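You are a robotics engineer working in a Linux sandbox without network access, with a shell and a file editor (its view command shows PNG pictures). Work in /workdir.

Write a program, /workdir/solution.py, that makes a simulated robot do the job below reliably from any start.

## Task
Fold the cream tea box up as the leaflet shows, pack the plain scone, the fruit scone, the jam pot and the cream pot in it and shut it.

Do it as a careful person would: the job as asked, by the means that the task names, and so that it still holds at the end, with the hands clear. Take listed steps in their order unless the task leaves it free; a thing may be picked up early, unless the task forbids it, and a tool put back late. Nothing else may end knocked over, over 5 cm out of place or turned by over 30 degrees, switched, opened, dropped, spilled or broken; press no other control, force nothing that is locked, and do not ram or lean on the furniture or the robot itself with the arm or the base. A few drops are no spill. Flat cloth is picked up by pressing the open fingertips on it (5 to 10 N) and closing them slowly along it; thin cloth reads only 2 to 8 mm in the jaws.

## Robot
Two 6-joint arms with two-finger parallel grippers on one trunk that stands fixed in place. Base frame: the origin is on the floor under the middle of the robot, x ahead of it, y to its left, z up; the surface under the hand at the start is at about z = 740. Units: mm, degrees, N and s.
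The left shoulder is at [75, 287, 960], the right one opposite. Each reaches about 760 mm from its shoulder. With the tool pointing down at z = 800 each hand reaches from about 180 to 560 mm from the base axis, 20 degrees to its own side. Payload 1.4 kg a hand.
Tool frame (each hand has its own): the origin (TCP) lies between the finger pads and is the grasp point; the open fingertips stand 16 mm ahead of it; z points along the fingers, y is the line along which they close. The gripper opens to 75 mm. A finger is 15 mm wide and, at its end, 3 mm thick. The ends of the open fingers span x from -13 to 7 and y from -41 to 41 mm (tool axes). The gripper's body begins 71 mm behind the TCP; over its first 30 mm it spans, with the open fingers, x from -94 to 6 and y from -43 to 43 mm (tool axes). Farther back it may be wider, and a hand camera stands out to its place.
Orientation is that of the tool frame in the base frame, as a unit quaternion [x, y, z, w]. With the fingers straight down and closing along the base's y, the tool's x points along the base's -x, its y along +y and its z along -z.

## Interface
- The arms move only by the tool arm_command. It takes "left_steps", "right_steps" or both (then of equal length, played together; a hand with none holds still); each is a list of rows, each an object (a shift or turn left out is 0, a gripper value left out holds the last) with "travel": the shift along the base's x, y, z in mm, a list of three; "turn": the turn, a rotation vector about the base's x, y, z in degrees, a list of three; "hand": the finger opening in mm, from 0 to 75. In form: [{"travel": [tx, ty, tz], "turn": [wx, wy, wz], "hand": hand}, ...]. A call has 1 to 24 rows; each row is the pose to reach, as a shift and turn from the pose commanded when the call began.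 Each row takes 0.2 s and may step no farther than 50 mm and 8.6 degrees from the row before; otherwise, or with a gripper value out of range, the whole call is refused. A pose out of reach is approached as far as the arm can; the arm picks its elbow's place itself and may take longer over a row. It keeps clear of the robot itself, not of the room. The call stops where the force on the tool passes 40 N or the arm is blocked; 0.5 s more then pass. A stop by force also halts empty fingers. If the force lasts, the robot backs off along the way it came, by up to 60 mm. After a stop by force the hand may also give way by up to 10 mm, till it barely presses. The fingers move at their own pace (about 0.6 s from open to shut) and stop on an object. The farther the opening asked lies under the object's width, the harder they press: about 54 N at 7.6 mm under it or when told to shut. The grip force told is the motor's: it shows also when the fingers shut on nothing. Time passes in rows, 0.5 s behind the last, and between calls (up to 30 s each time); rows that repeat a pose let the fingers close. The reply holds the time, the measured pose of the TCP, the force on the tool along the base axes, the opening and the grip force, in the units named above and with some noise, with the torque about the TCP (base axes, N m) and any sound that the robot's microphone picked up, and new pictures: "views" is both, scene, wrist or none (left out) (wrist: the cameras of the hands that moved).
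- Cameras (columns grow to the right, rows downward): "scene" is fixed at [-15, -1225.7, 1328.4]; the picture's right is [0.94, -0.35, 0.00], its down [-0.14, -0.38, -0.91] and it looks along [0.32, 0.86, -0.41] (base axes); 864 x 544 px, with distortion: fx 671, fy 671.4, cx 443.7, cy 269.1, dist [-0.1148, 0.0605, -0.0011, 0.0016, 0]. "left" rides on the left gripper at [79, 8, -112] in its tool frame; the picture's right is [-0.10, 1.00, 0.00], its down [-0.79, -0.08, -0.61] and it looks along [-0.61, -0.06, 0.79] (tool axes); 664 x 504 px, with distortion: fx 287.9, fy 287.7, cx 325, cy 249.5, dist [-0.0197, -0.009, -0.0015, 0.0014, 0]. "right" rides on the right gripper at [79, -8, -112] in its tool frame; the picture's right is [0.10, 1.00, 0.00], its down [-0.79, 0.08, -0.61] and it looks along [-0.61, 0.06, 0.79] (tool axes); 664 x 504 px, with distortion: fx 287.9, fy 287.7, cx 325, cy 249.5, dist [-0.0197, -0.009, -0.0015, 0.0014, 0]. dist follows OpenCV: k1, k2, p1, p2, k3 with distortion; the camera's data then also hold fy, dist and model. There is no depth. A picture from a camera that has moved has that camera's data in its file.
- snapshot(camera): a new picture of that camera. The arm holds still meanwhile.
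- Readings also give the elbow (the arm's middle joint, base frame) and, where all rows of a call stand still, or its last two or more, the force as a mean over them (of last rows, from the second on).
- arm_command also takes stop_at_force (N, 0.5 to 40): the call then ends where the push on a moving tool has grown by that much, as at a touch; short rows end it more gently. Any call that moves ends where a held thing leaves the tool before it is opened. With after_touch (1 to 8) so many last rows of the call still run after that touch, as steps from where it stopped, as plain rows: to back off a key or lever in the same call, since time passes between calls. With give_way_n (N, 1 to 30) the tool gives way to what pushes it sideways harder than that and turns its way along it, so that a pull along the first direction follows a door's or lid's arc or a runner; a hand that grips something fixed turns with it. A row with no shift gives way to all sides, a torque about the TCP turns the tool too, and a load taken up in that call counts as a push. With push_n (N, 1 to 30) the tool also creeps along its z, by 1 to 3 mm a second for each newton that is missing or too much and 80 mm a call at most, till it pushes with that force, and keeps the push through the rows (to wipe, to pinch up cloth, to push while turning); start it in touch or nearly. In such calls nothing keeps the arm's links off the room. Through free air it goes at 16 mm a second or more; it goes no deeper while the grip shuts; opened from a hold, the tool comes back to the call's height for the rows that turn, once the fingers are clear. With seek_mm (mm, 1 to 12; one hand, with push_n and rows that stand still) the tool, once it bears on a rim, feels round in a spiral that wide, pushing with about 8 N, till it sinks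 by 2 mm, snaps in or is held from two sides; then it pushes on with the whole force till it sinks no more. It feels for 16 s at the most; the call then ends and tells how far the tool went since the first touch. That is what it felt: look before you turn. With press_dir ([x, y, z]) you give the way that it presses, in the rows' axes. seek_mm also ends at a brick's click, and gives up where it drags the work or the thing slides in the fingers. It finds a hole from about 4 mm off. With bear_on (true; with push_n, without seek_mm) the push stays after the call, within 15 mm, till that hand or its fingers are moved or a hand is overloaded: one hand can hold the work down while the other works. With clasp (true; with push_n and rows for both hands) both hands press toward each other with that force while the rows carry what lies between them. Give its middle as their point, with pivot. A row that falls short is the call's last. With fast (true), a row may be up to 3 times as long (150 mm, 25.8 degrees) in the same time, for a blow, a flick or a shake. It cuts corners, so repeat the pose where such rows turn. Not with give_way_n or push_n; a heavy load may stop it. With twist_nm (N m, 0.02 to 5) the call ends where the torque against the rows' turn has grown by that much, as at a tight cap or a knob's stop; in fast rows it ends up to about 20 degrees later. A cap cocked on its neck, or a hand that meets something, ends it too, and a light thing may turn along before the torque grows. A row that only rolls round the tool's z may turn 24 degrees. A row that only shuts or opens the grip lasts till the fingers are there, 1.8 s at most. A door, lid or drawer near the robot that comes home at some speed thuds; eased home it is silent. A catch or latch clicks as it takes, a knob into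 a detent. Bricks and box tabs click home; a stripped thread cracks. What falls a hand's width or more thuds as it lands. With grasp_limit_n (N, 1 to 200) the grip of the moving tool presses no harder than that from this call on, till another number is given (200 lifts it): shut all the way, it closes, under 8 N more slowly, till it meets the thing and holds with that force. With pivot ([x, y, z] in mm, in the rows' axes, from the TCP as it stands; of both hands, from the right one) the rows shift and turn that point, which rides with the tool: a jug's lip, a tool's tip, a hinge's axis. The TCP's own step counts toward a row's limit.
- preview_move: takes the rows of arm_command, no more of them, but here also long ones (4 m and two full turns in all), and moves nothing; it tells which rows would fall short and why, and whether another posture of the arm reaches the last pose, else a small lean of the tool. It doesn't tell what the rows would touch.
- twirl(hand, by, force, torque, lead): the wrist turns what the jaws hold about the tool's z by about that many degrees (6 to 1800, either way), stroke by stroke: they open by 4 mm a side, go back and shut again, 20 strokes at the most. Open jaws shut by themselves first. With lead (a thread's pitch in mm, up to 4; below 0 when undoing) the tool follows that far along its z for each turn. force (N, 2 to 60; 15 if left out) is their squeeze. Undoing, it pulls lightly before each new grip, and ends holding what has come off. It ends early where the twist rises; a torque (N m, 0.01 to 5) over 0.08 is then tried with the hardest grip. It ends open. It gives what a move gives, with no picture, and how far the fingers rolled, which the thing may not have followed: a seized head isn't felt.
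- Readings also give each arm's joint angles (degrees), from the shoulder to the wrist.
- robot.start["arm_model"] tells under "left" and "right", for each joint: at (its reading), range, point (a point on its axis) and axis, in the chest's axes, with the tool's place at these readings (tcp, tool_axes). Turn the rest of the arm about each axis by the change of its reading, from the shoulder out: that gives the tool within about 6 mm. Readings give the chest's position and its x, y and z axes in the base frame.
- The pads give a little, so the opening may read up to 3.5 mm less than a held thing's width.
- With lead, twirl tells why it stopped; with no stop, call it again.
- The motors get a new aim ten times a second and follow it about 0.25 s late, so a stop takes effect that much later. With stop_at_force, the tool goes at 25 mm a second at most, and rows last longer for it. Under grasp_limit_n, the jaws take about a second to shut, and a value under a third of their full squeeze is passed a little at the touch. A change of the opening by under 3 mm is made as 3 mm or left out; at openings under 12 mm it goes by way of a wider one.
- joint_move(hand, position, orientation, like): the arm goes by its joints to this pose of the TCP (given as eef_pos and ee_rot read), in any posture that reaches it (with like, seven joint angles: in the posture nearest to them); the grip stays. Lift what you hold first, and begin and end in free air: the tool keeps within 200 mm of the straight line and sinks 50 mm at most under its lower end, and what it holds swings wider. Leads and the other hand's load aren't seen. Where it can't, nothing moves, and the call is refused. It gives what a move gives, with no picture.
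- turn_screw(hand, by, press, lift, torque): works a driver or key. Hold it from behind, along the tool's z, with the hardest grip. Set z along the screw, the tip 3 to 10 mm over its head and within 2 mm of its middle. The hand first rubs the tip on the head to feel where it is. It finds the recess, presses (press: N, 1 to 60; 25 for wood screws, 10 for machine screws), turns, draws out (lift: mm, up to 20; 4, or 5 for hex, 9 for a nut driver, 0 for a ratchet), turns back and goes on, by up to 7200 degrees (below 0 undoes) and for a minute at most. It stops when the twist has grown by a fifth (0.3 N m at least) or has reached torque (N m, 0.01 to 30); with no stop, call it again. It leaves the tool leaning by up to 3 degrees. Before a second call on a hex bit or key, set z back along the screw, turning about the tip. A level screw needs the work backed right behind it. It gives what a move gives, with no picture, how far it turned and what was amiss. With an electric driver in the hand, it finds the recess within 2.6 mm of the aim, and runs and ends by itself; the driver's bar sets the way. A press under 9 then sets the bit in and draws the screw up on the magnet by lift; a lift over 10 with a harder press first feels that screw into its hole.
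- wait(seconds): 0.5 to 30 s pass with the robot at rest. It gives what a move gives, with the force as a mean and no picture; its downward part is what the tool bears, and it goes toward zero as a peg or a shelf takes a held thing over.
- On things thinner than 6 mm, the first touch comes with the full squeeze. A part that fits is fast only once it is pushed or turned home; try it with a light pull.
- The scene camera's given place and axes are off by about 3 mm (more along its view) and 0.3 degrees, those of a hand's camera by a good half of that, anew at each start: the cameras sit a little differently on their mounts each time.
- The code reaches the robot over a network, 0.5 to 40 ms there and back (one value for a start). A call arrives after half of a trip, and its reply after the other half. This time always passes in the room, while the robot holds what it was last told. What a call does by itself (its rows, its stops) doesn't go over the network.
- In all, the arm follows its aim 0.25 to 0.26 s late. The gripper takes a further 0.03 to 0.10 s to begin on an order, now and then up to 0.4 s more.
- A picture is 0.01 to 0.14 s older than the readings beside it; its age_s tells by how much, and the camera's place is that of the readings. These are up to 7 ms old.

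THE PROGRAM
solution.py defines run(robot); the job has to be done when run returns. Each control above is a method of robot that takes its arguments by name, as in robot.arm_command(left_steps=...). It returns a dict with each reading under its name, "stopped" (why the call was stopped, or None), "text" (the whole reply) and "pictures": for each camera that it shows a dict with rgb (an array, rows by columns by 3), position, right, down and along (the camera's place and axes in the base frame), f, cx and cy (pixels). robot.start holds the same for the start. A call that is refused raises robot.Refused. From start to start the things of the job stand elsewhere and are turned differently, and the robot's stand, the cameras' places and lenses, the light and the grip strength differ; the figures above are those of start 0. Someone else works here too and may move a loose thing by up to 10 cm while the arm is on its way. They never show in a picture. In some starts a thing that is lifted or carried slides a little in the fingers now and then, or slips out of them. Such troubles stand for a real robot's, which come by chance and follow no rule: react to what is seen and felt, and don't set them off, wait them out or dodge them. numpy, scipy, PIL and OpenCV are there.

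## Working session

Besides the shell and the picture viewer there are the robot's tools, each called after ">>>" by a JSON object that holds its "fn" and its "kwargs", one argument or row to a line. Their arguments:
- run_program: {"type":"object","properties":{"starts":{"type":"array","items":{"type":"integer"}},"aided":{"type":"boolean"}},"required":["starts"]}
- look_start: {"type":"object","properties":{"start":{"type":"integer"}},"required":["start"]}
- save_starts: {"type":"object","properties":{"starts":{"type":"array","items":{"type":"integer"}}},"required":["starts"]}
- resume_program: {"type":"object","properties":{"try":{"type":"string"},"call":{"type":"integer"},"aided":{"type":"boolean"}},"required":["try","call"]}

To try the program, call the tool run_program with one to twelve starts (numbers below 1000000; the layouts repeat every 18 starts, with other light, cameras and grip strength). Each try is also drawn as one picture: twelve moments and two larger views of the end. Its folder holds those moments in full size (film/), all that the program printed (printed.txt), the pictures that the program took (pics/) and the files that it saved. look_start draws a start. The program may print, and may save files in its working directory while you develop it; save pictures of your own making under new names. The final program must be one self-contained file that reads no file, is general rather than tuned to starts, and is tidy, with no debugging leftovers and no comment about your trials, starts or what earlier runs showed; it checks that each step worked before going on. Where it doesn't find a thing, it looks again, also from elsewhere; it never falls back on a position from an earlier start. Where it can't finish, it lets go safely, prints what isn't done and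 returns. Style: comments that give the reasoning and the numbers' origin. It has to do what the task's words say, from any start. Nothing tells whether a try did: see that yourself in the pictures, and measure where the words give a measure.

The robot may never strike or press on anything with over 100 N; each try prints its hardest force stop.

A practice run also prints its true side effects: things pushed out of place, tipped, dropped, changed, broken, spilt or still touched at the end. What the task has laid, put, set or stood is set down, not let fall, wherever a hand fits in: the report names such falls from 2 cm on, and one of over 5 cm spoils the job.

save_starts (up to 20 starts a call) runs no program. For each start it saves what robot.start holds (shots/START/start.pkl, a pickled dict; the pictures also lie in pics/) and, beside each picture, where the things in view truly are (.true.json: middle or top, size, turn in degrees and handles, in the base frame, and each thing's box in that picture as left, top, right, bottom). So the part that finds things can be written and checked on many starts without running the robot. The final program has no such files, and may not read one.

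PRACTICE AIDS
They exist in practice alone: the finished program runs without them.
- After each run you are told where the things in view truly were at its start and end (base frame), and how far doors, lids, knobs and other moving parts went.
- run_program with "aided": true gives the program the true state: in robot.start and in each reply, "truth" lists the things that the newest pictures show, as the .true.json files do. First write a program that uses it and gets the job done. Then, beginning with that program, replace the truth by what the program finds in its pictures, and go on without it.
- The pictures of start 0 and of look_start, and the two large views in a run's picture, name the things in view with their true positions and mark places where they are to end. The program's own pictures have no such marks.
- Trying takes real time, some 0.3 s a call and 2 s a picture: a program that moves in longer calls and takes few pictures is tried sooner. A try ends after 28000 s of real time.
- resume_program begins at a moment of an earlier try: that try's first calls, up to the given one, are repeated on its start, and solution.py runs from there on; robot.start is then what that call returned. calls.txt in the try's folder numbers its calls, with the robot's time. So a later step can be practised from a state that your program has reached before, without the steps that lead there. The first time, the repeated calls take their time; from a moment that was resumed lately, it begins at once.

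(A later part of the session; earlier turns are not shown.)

View /tmp/a.png

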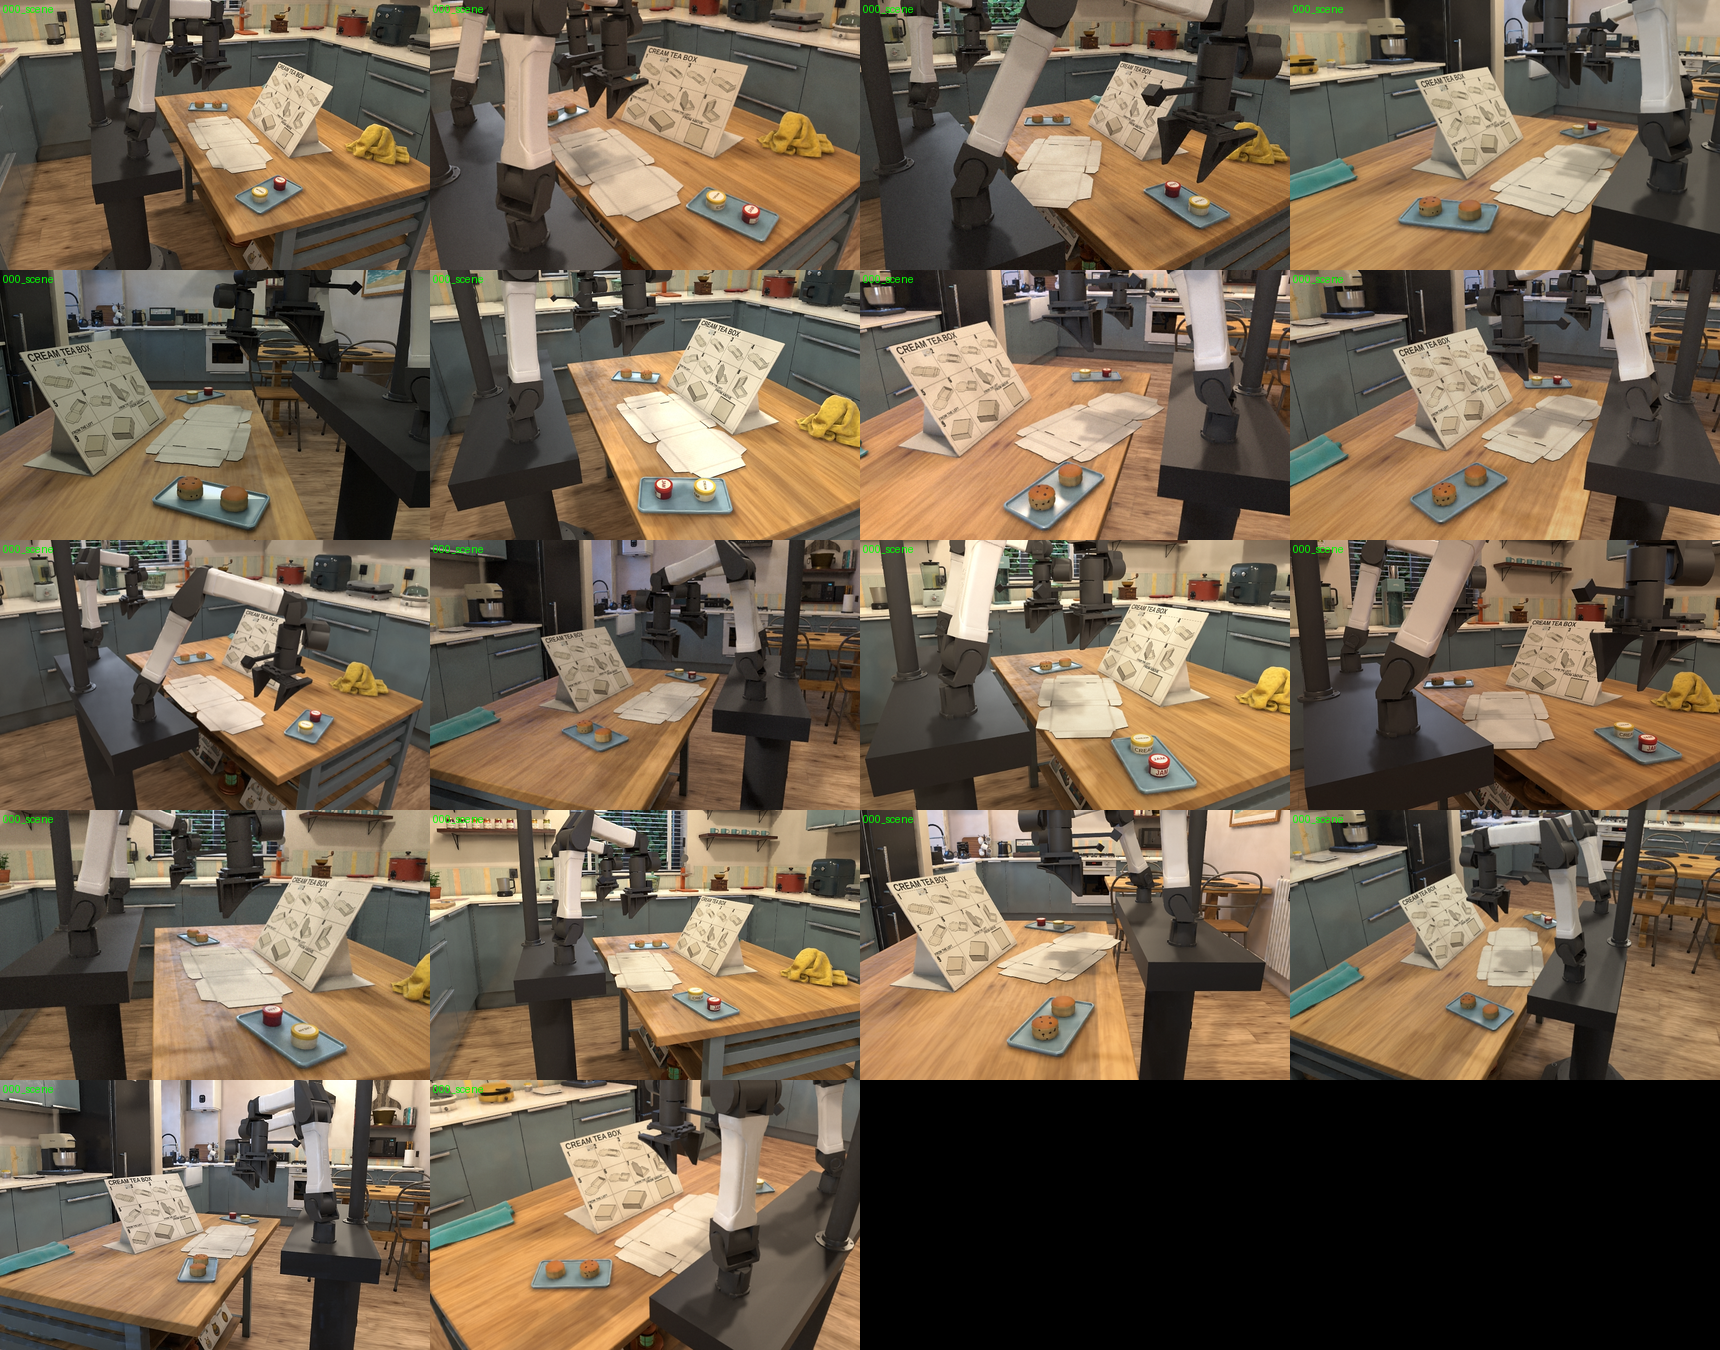

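View /tmp/b.png

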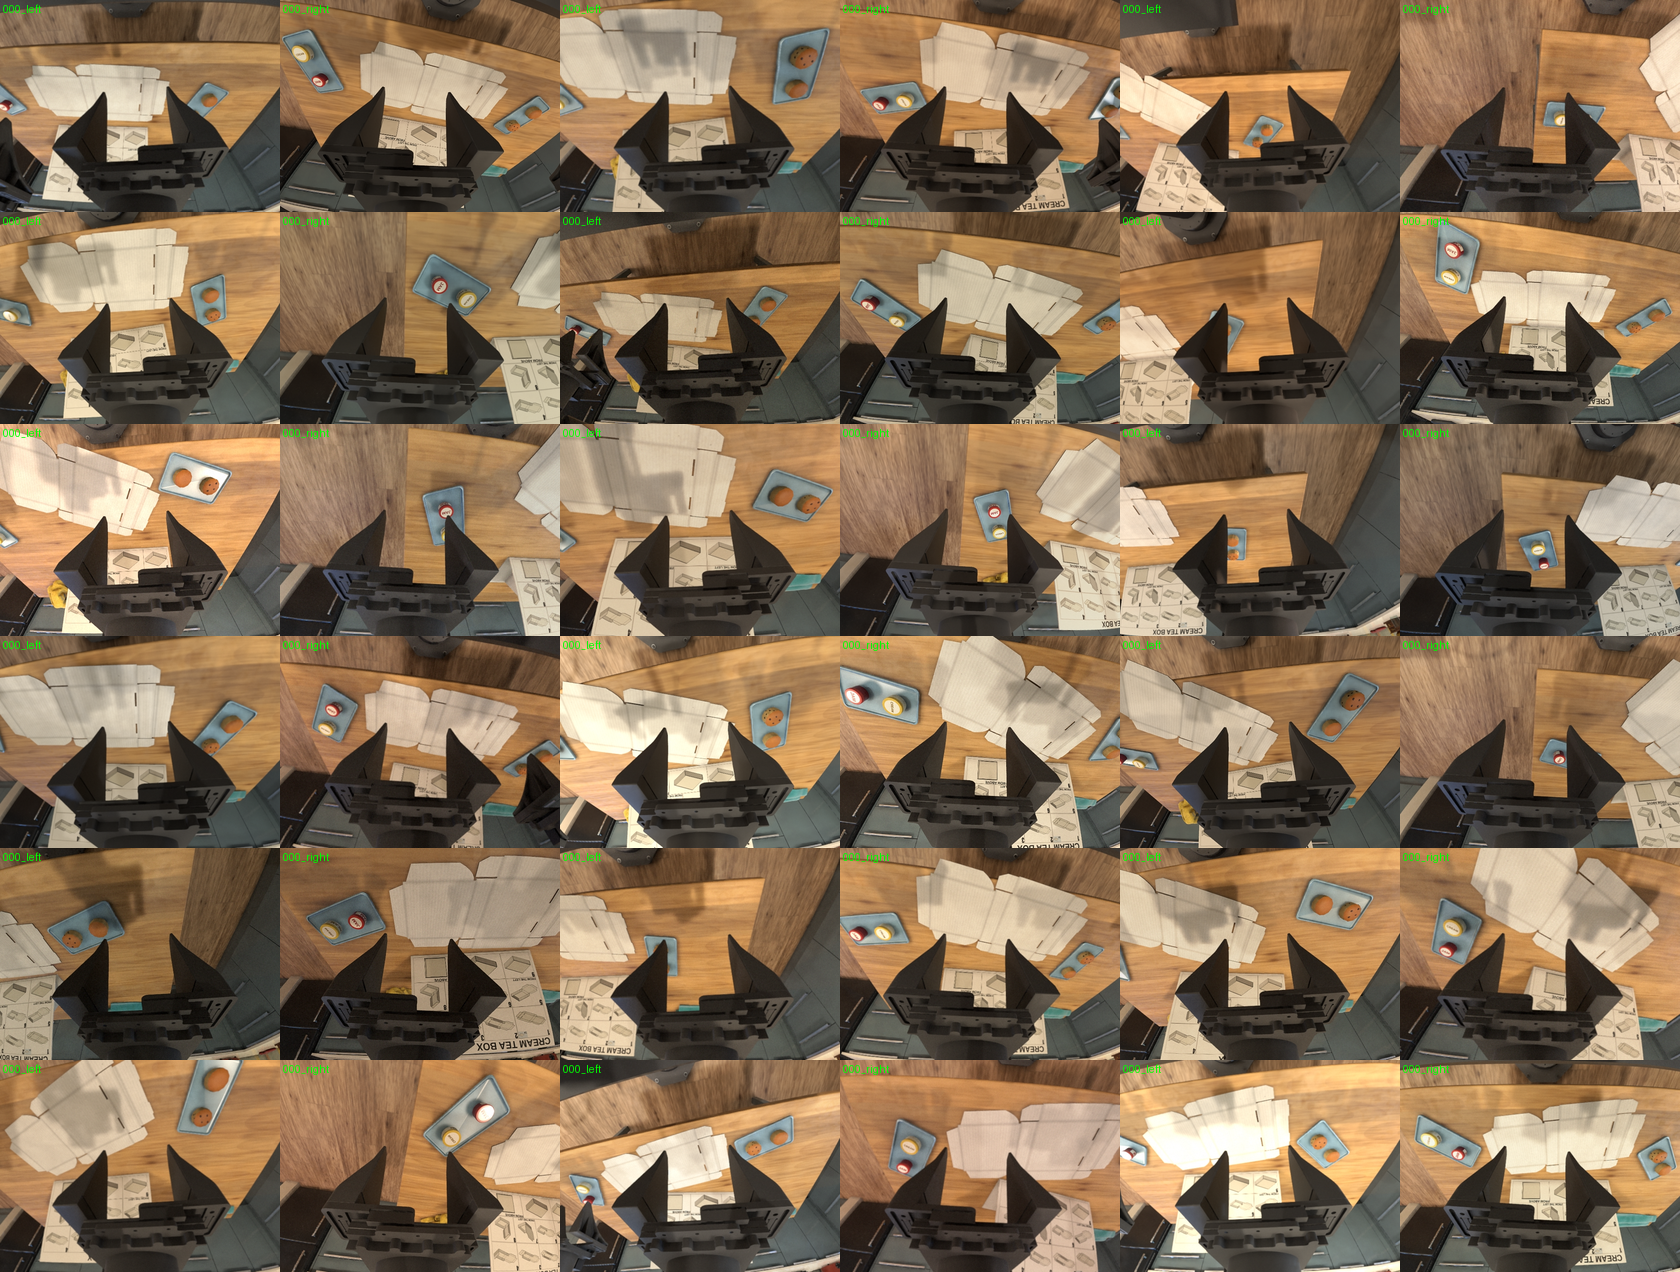

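```bash
cd /workdir; ls; ls src
```

```text
__pycache__
coll.py
dev.py
dev2.py
dv.py
kin.py
mock.py
ops.py
pics
runs
sheet.py
shots
solution.py
src
start0
vis.py
a_core.py
c_fold.py
```

```bash
cd /workdir; cat src/a_core.py
```

```text
import math
import re

import cv2
import numpy as np
from scipy.optimize import least_squares
from scipy.spatial.transform import Rotation

TABLE = 740.0                       # height of the table top
CARD = 2.7                          # thickness of the card
X, Y, Z = np.eye(3)
DOWN = np.diag([-1.0, 1.0, -1.0])   # fingers straight down, closing along y
TIP = np.array([0.0, 0.0, 16.0])    # the fingertips in the tool frame
HANDS = ('left', 'right')
SIGN = {'left': 1, 'right': -1}     # the side of the base's y that a hand lives on
OTHER = {'left': 'right', 'right': 'left'}


class Trouble(Exception):
    """A step did not work."""


def vec(*v):
    return np.array(v, float)


def unit(v):
    return v / np.linalg.norm(v)


def cos_sin(degrees):
    return math.cos(math.radians(degrees)), math.sin(math.radians(degrees))


def turn(axis, degrees):
    """Rotation matrix about a unit axis."""
    (c, s), (x, y, z) = cos_sin(degrees), axis
    k = np.array([[0, -z, y], [z, 0, -x], [-y, x, 0]])
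    return np.eye(3) + s * k + (1 - c) * k @ k


def from_rotvec(degrees):
    return Rotation.from_rotvec(degrees, degrees=True).as_matrix()


def to_rotvec(R):
    return Rotation.from_matrix(R).as_rotvec(degrees=True)


def orthonormal(M):
    u, _, v = np.linalg.svd(M)
    return u @ v


class Pose:
    """Place p and axes R of a tool or a frame; for a tool also the opening w (None: keep it)."""

    def __init__(self, p, R, w=None):
        self.p, self.R, self.w = np.array(p, float), R, w

    def at(self, point):
        return self.p + np.asarray(point, float) @ self.R.T

    def local(self, point):
        return (np.asarray(point, float) - self.p) @ self.R

    def shifted(self, by):
        return Pose(self.p + by, self.R, self.w)

    def opened(self, w):
        return Pose(self.p, self.R, w)

    def tool(self, place, R, point=TIP, w=None):
        """The tool pose that puts a point of the tool at a place; place and R are given in this frame."""
        R = self.R @ R
        return Pose(self.at(place) - R @ point, R, w)

    @property
    def yaw(self):
        return math.degrees(math.atan2(self.R[1, 0], self.R[0, 0]))


# ---------------------------------------------------------------- arms

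class Arm:
    """One arm: its chain, its latest readings and how far these lie from the truth."""

    JOINTS = [0, 1, 3, 4, 5, 6]     # the third of the seven readings belongs to no joint
    # Give of the joints in degrees per N m, from the lag under load: servo plus the flex that no reading shows.
    FLEX = vec(0.05, 0.05, 0.17, 1.1, 0.5, 0.5)
    GIVE = np.degrees(1 / vec(200, 350, 250, 15, 15, 9)) + FLEX

    def __init__(self, start, hand):
        model, chest = start['arm_model'][hand], vec(*start['chest position'])
        self.hand = hand
        self.home = np.array(model['at'], float)[self.JOINTS]
        self.range = np.array(model['range'], float)[self.JOINTS]
        self.points = np.array(model['point'], float)[self.JOINTS] + chest
        self.axes = np.array([unit(a) for a in np.array(model['axis'], float)[self.JOINTS]])
        self.tool = Pose(chest + model['tcp'], orthonormal(np.array(model['tool_axes'], float).T))
        # Joint offsets (6, degrees), sag under the arm's own weight (4), shift of the shoulder (3, mm),
        # shift of the camera on its mount (3, mm) and its turn there (3, degrees).
        self.fault = np.zeros(19)
        self.finger = 0.0           # by so much the fingers are longer than the camera makes them
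        self.read(start)
        self.command = self.reading

    def read(self, reply):
        h = self.hand
        self.reading = Pose(reply[h + '_eef_pos'], Rotation.from_quat(reply[h + '_ee_rot']).as_matrix())
        self.q = np.array(reply[h + '_joint angles'], float)[self.JOINTS]
        self.force = np.array(reply[h + '_contact_force'], float)
        self.width = reply[h + '_width']

    def chain(self, q):
        """The tool's pose and each joint's point and axis at the joint angles q."""
        R, t, points, axes = np.eye(3), np.zeros(3), [], []
        for point, axis, angle in zip(self.points, self.axes, q - self.home):
            points.append(R @ point + t)
            axes.append(R @ axis)
            r = turn(axis, angle)
            t, R = t + R @ (point - r @ point), R @ r
        return Pose(R @ self.tool.p + t, R @ self.tool.R), np.array(points), np.array(axes)

    def solve(self, pose, q=None):
        """Joint angles for a pose, and the degrees left to the nearest joint end (below 0: out of reach)."""
        q = self.home if q is None else q
        for _ in range(40):
            now, points, axes = self.chain(q)
            miss = np.r_[pose.p - now.p, 200 * np.radians(to_rotvec(pose.R @ now.R.T))]
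            if np.abs(miss).max() < 0.1:
                return q, min((q - self.range[:, 0]).min(), (self.range[:, 1] - q).min())
            J = np.r_[np.cross(axes, now.p - points).T, 200 * axes.T]
            step = np.degrees(np.linalg.solve(J.T @ J + 25 * np.eye(6), J.T @ miss))
            q = q + step * min(1, 20 / np.abs(step).max())
        return q, -np.linalg.norm(miss)

    def effects(self, q):
        """6 x 13 matrix: how the first 13 faults shift (mm) and turn (degrees) the tool at the angles q."""
        pose, points, axes = self.chain(q)
        # Rough masses (kg) and centres of the links give the weight's torque on each joint.
        links = [(1, 1.2, (points[1] + points[2]) / 2), (2, 1.0, (points[2] + points[3]) / 2),
                 (3, 0.4, points[3]), (4, 0.4, points[4]), (5, 0.7, pose.at((-44, 0, -90)))]
        torque = [sum(m * np.cross(c - points[j], -9.81e-3 * Z) @ axes[j] for k, m, c in links if k >= j)
                  for j in range(1, 5)]
        J = np.r_[np.radians(np.cross(axes, pose.p - points)).T, axes.T]
        return np.c_[J, J[:, 1:5] * torque, np.eye(6)[:, :3]]

    def corrected(self, pose, q, way=1):
        """The true pose for a read one (way 1), or the reading for a true one (way -1)."""
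        e = way * self.effects(q) @ self.fault[:13]
        return Pose(pose.p + e[:3] + way * self.finger * pose.R[:, 2], from_rotvec(e[3:]) @ pose.R, pose.w)

    @property
    def pose(self):
        return self.corrected(self.reading, self.q)

    @property
    def aim(self):
        return self.corrected(self.command, self.q).opened(None)

    def as_read(self, pose):
        return self.corrected(pose, self.solve(pose, self.q)[0], -1)

    def pushing(self, pose, force, point=TIP):
        """The pose to command so that the soft arm stands at `pose` while `point` pushes with `force`."""
        q = self.solve(pose, self.q)[0]
        now, points, axes = self.chain(q)
        bent = self.chain(q + self.GIVE * (np.cross(axes, now.at(point) - points) @ force) / 1000)[0]
        return Pose(pose.p + bent.p - now.p, bent.R @ now.R.T @ pose.R, pose.w)


class Body:
    """Moves both arms through true poses."""

    SAFE = TABLE + 68               # fingertips at this height clear the open tray and all the food

    def __init__(self, robot):
        self.robot = robot
        self.arms = {h: Arm(robot.start, h) for h in HANDS}
        self.reply = robot.start

    def note(self, reply):
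        self.reply = reply
        for arm in self.arms.values():
            arm.read(reply)
        return reply

    def rows(self, hand, poses):
        now = self.arms[hand].command
        return [dict(travel=(p.p - now.p).tolist(), turn=to_rotvec(p.R @ now.R.T).tolist(),
                     **({} if p.w is None else {'hand': float(p.w)})) for p in poses]

    def paths(self, goals):
        """Goals (a pose or a list for each hand) as lists of equal length, in terms of the readings."""
        goals = {h: g if isinstance(g, list) else [g] for h, g in goals.items()}
        n = max(map(len, goals.values()))
        paths = {h: [self.arms[h].as_read(p) for p in g] for h, g in goals.items()}
        return {h: p + p[-1:] * (n - len(p)) for h, p in paths.items()}

    def move(self, goals, step=12, twist=4, rest=0, carrying=False):
        """Straight lines through the goals at `step` mm and `twist` degrees a row, then `rest` rows still."""
        poses = {h: p + p[-1:] * rest for h, p in self.cut(self.paths(goals), step, twist).items()}
        while any(poses.values()):
            part = {h: p[:24] for h, p in poses.items()}
            reply = self.note(self.robot.arm_command(**{h + '_steps': self.rows(h, p) for h, p in part.items()}))
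            stopped, short = reply['stopped'], [h for h in part if h + ' hand out of reach' in reply['text']]
            aims = {h: part[h][-1] if h in part else arm.command for h, arm in self.arms.items()}
            for h, arm in self.arms.items():
                # A call that was cut short leaves the command where the hand has got to, a stop that of both hands.
                arm.command = arm.reading if stopped or h in short else aims[h]
            if stopped and 'left the tool' in stopped and not carrying:
                # Card that touched both fingers for a moment counts as a held thing; the move goes on.
                row = int(re.search(r'stopped in row (\d+)', reply['text']).group(1))
                left = len(next(iter(poses.values()))) - row + 1
                poses = self.cut({h: poses[h][-left:] if h in poses else [aims[h].opened(None)] * left for h in HANDS},
                                 step, twist)
            elif stopped or short:
                raise Trouble(stopped or f'the {short[0]} hand could not get there')
            else:
                poses = {h: p[24:] for h, p in poses.items()}

    def cut(self, paths, step, twist):
        """The paths, from the present commands on, cut into rows."""
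        last = {h: self.arms[h].command for h in paths}
        poses = {h: [] for h in paths}
        for goal in (dict(zip(paths, g)) for g in zip(*paths.values())):
            spin = {h: to_rotvec(goal[h].R @ last[h].R.T) for h in goal}
            n = math.ceil(max(max(np.linalg.norm(goal[h].p - last[h].p) / step, np.linalg.norm(spin[h]) / twist, 0.1)
                              for h in goal) - 1e-6)
            for h in goal:
                poses[h] += [Pose(last[h].p + (goal[h].p - last[h].p) * i / n,
                                  from_rotvec(spin[h] * i / n) @ last[h].R, goal[h].w) for i in range(1, n + 1)]
            last = goal
        return poses

    def possible(self, goals):
        paths = self.paths(goals)
        reply = self.robot.preview_move(**{h + '_steps': self.rows(h, p) for h, p in paths.items()})
        return 'fall short' not in reply['text']

    def routes(self, goals, heights):
        """Ways from here to the goals: up, across and down; first straight, then with the hands ever more apart."""
        for apart in (None, 0, 60, 130):
            way = {}
            for h, goal in goals.items():
                now, goal = self.arms[h].aim, goal[0] if isinstance(goal, list) else goal
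                a, b = (p.shifted(Z * max(0, heights.get(h, self.SAFE) - p.at(TIP)[2])) for p in (now, goal))
                # The wrist cannot roll through half a turn from DOWN, so a wide roll goes by way of the middle.
                rolls = [Pose(p.p, p.R @ DOWN).yaw for p in (a, b)]
                half = (turn(Z, sum(rolls) / 2) @ DOWN if abs(rolls[0] - rolls[1]) > 100 else
                        from_rotvec(to_rotvec(b.R @ a.R.T) / 2) @ a.R)
                across = [Pose((a.p + b.p) / 2, half, goal.w)]
                if apart is not None:
                    # Between x = 300 and 390 a hand is clear of the trunk and well within reach.
                    across = [p.shifted(vec(np.clip(p.p[0], 300, 390) - p.p[0], SIGN[h] * apart, 0))
                              for p in [a] + across + [b]]
                way[h] = [a] + across + [b, goal]
            yield way

    def travel(self, goals, **heights):
        """Go through free air to the goals. Where a goal is a list, go to its first pose once all are in reach."""
        later = {h: g[1:] if isinstance(g, list) else [] for h, g in goals.items()}
        for way in self.routes(goals, heights):
            if self.possible({h: way[h] + later[h] for h in way}):
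                self.move(way, step=45, twist=8.3)
                return self.settle(goals)
        raise Trouble('no way for the arms')

    def settle(self, hands):
        """In free air a hand rests within 4 mm of its command; if not, the command was lost track of."""
        lost = {h: arm.aim for h, arm in self.arms.items()
                if h in hands and np.linalg.norm(arm.command.p - arm.reading.p) > 6}
        if lost:
            self.wait(0.5)
            lost = {h: p for h, p in lost.items() if np.linalg.norm(self.arms[h].pose.p - p.p) > 5}
            for h in lost:
                self.arms[h].command = self.arms[h].reading
            if lost:
                self.move(lost)

    def grip(self, hand, width, limit=200):
        self.note(self.robot.arm_command(**{hand + '_steps': [{'hand': width}] * 2}, grasp_limit_n=limit))
        return self.arms[hand].width

    def wait(self, seconds):
        self.note(self.robot.wait(seconds=seconds))
```

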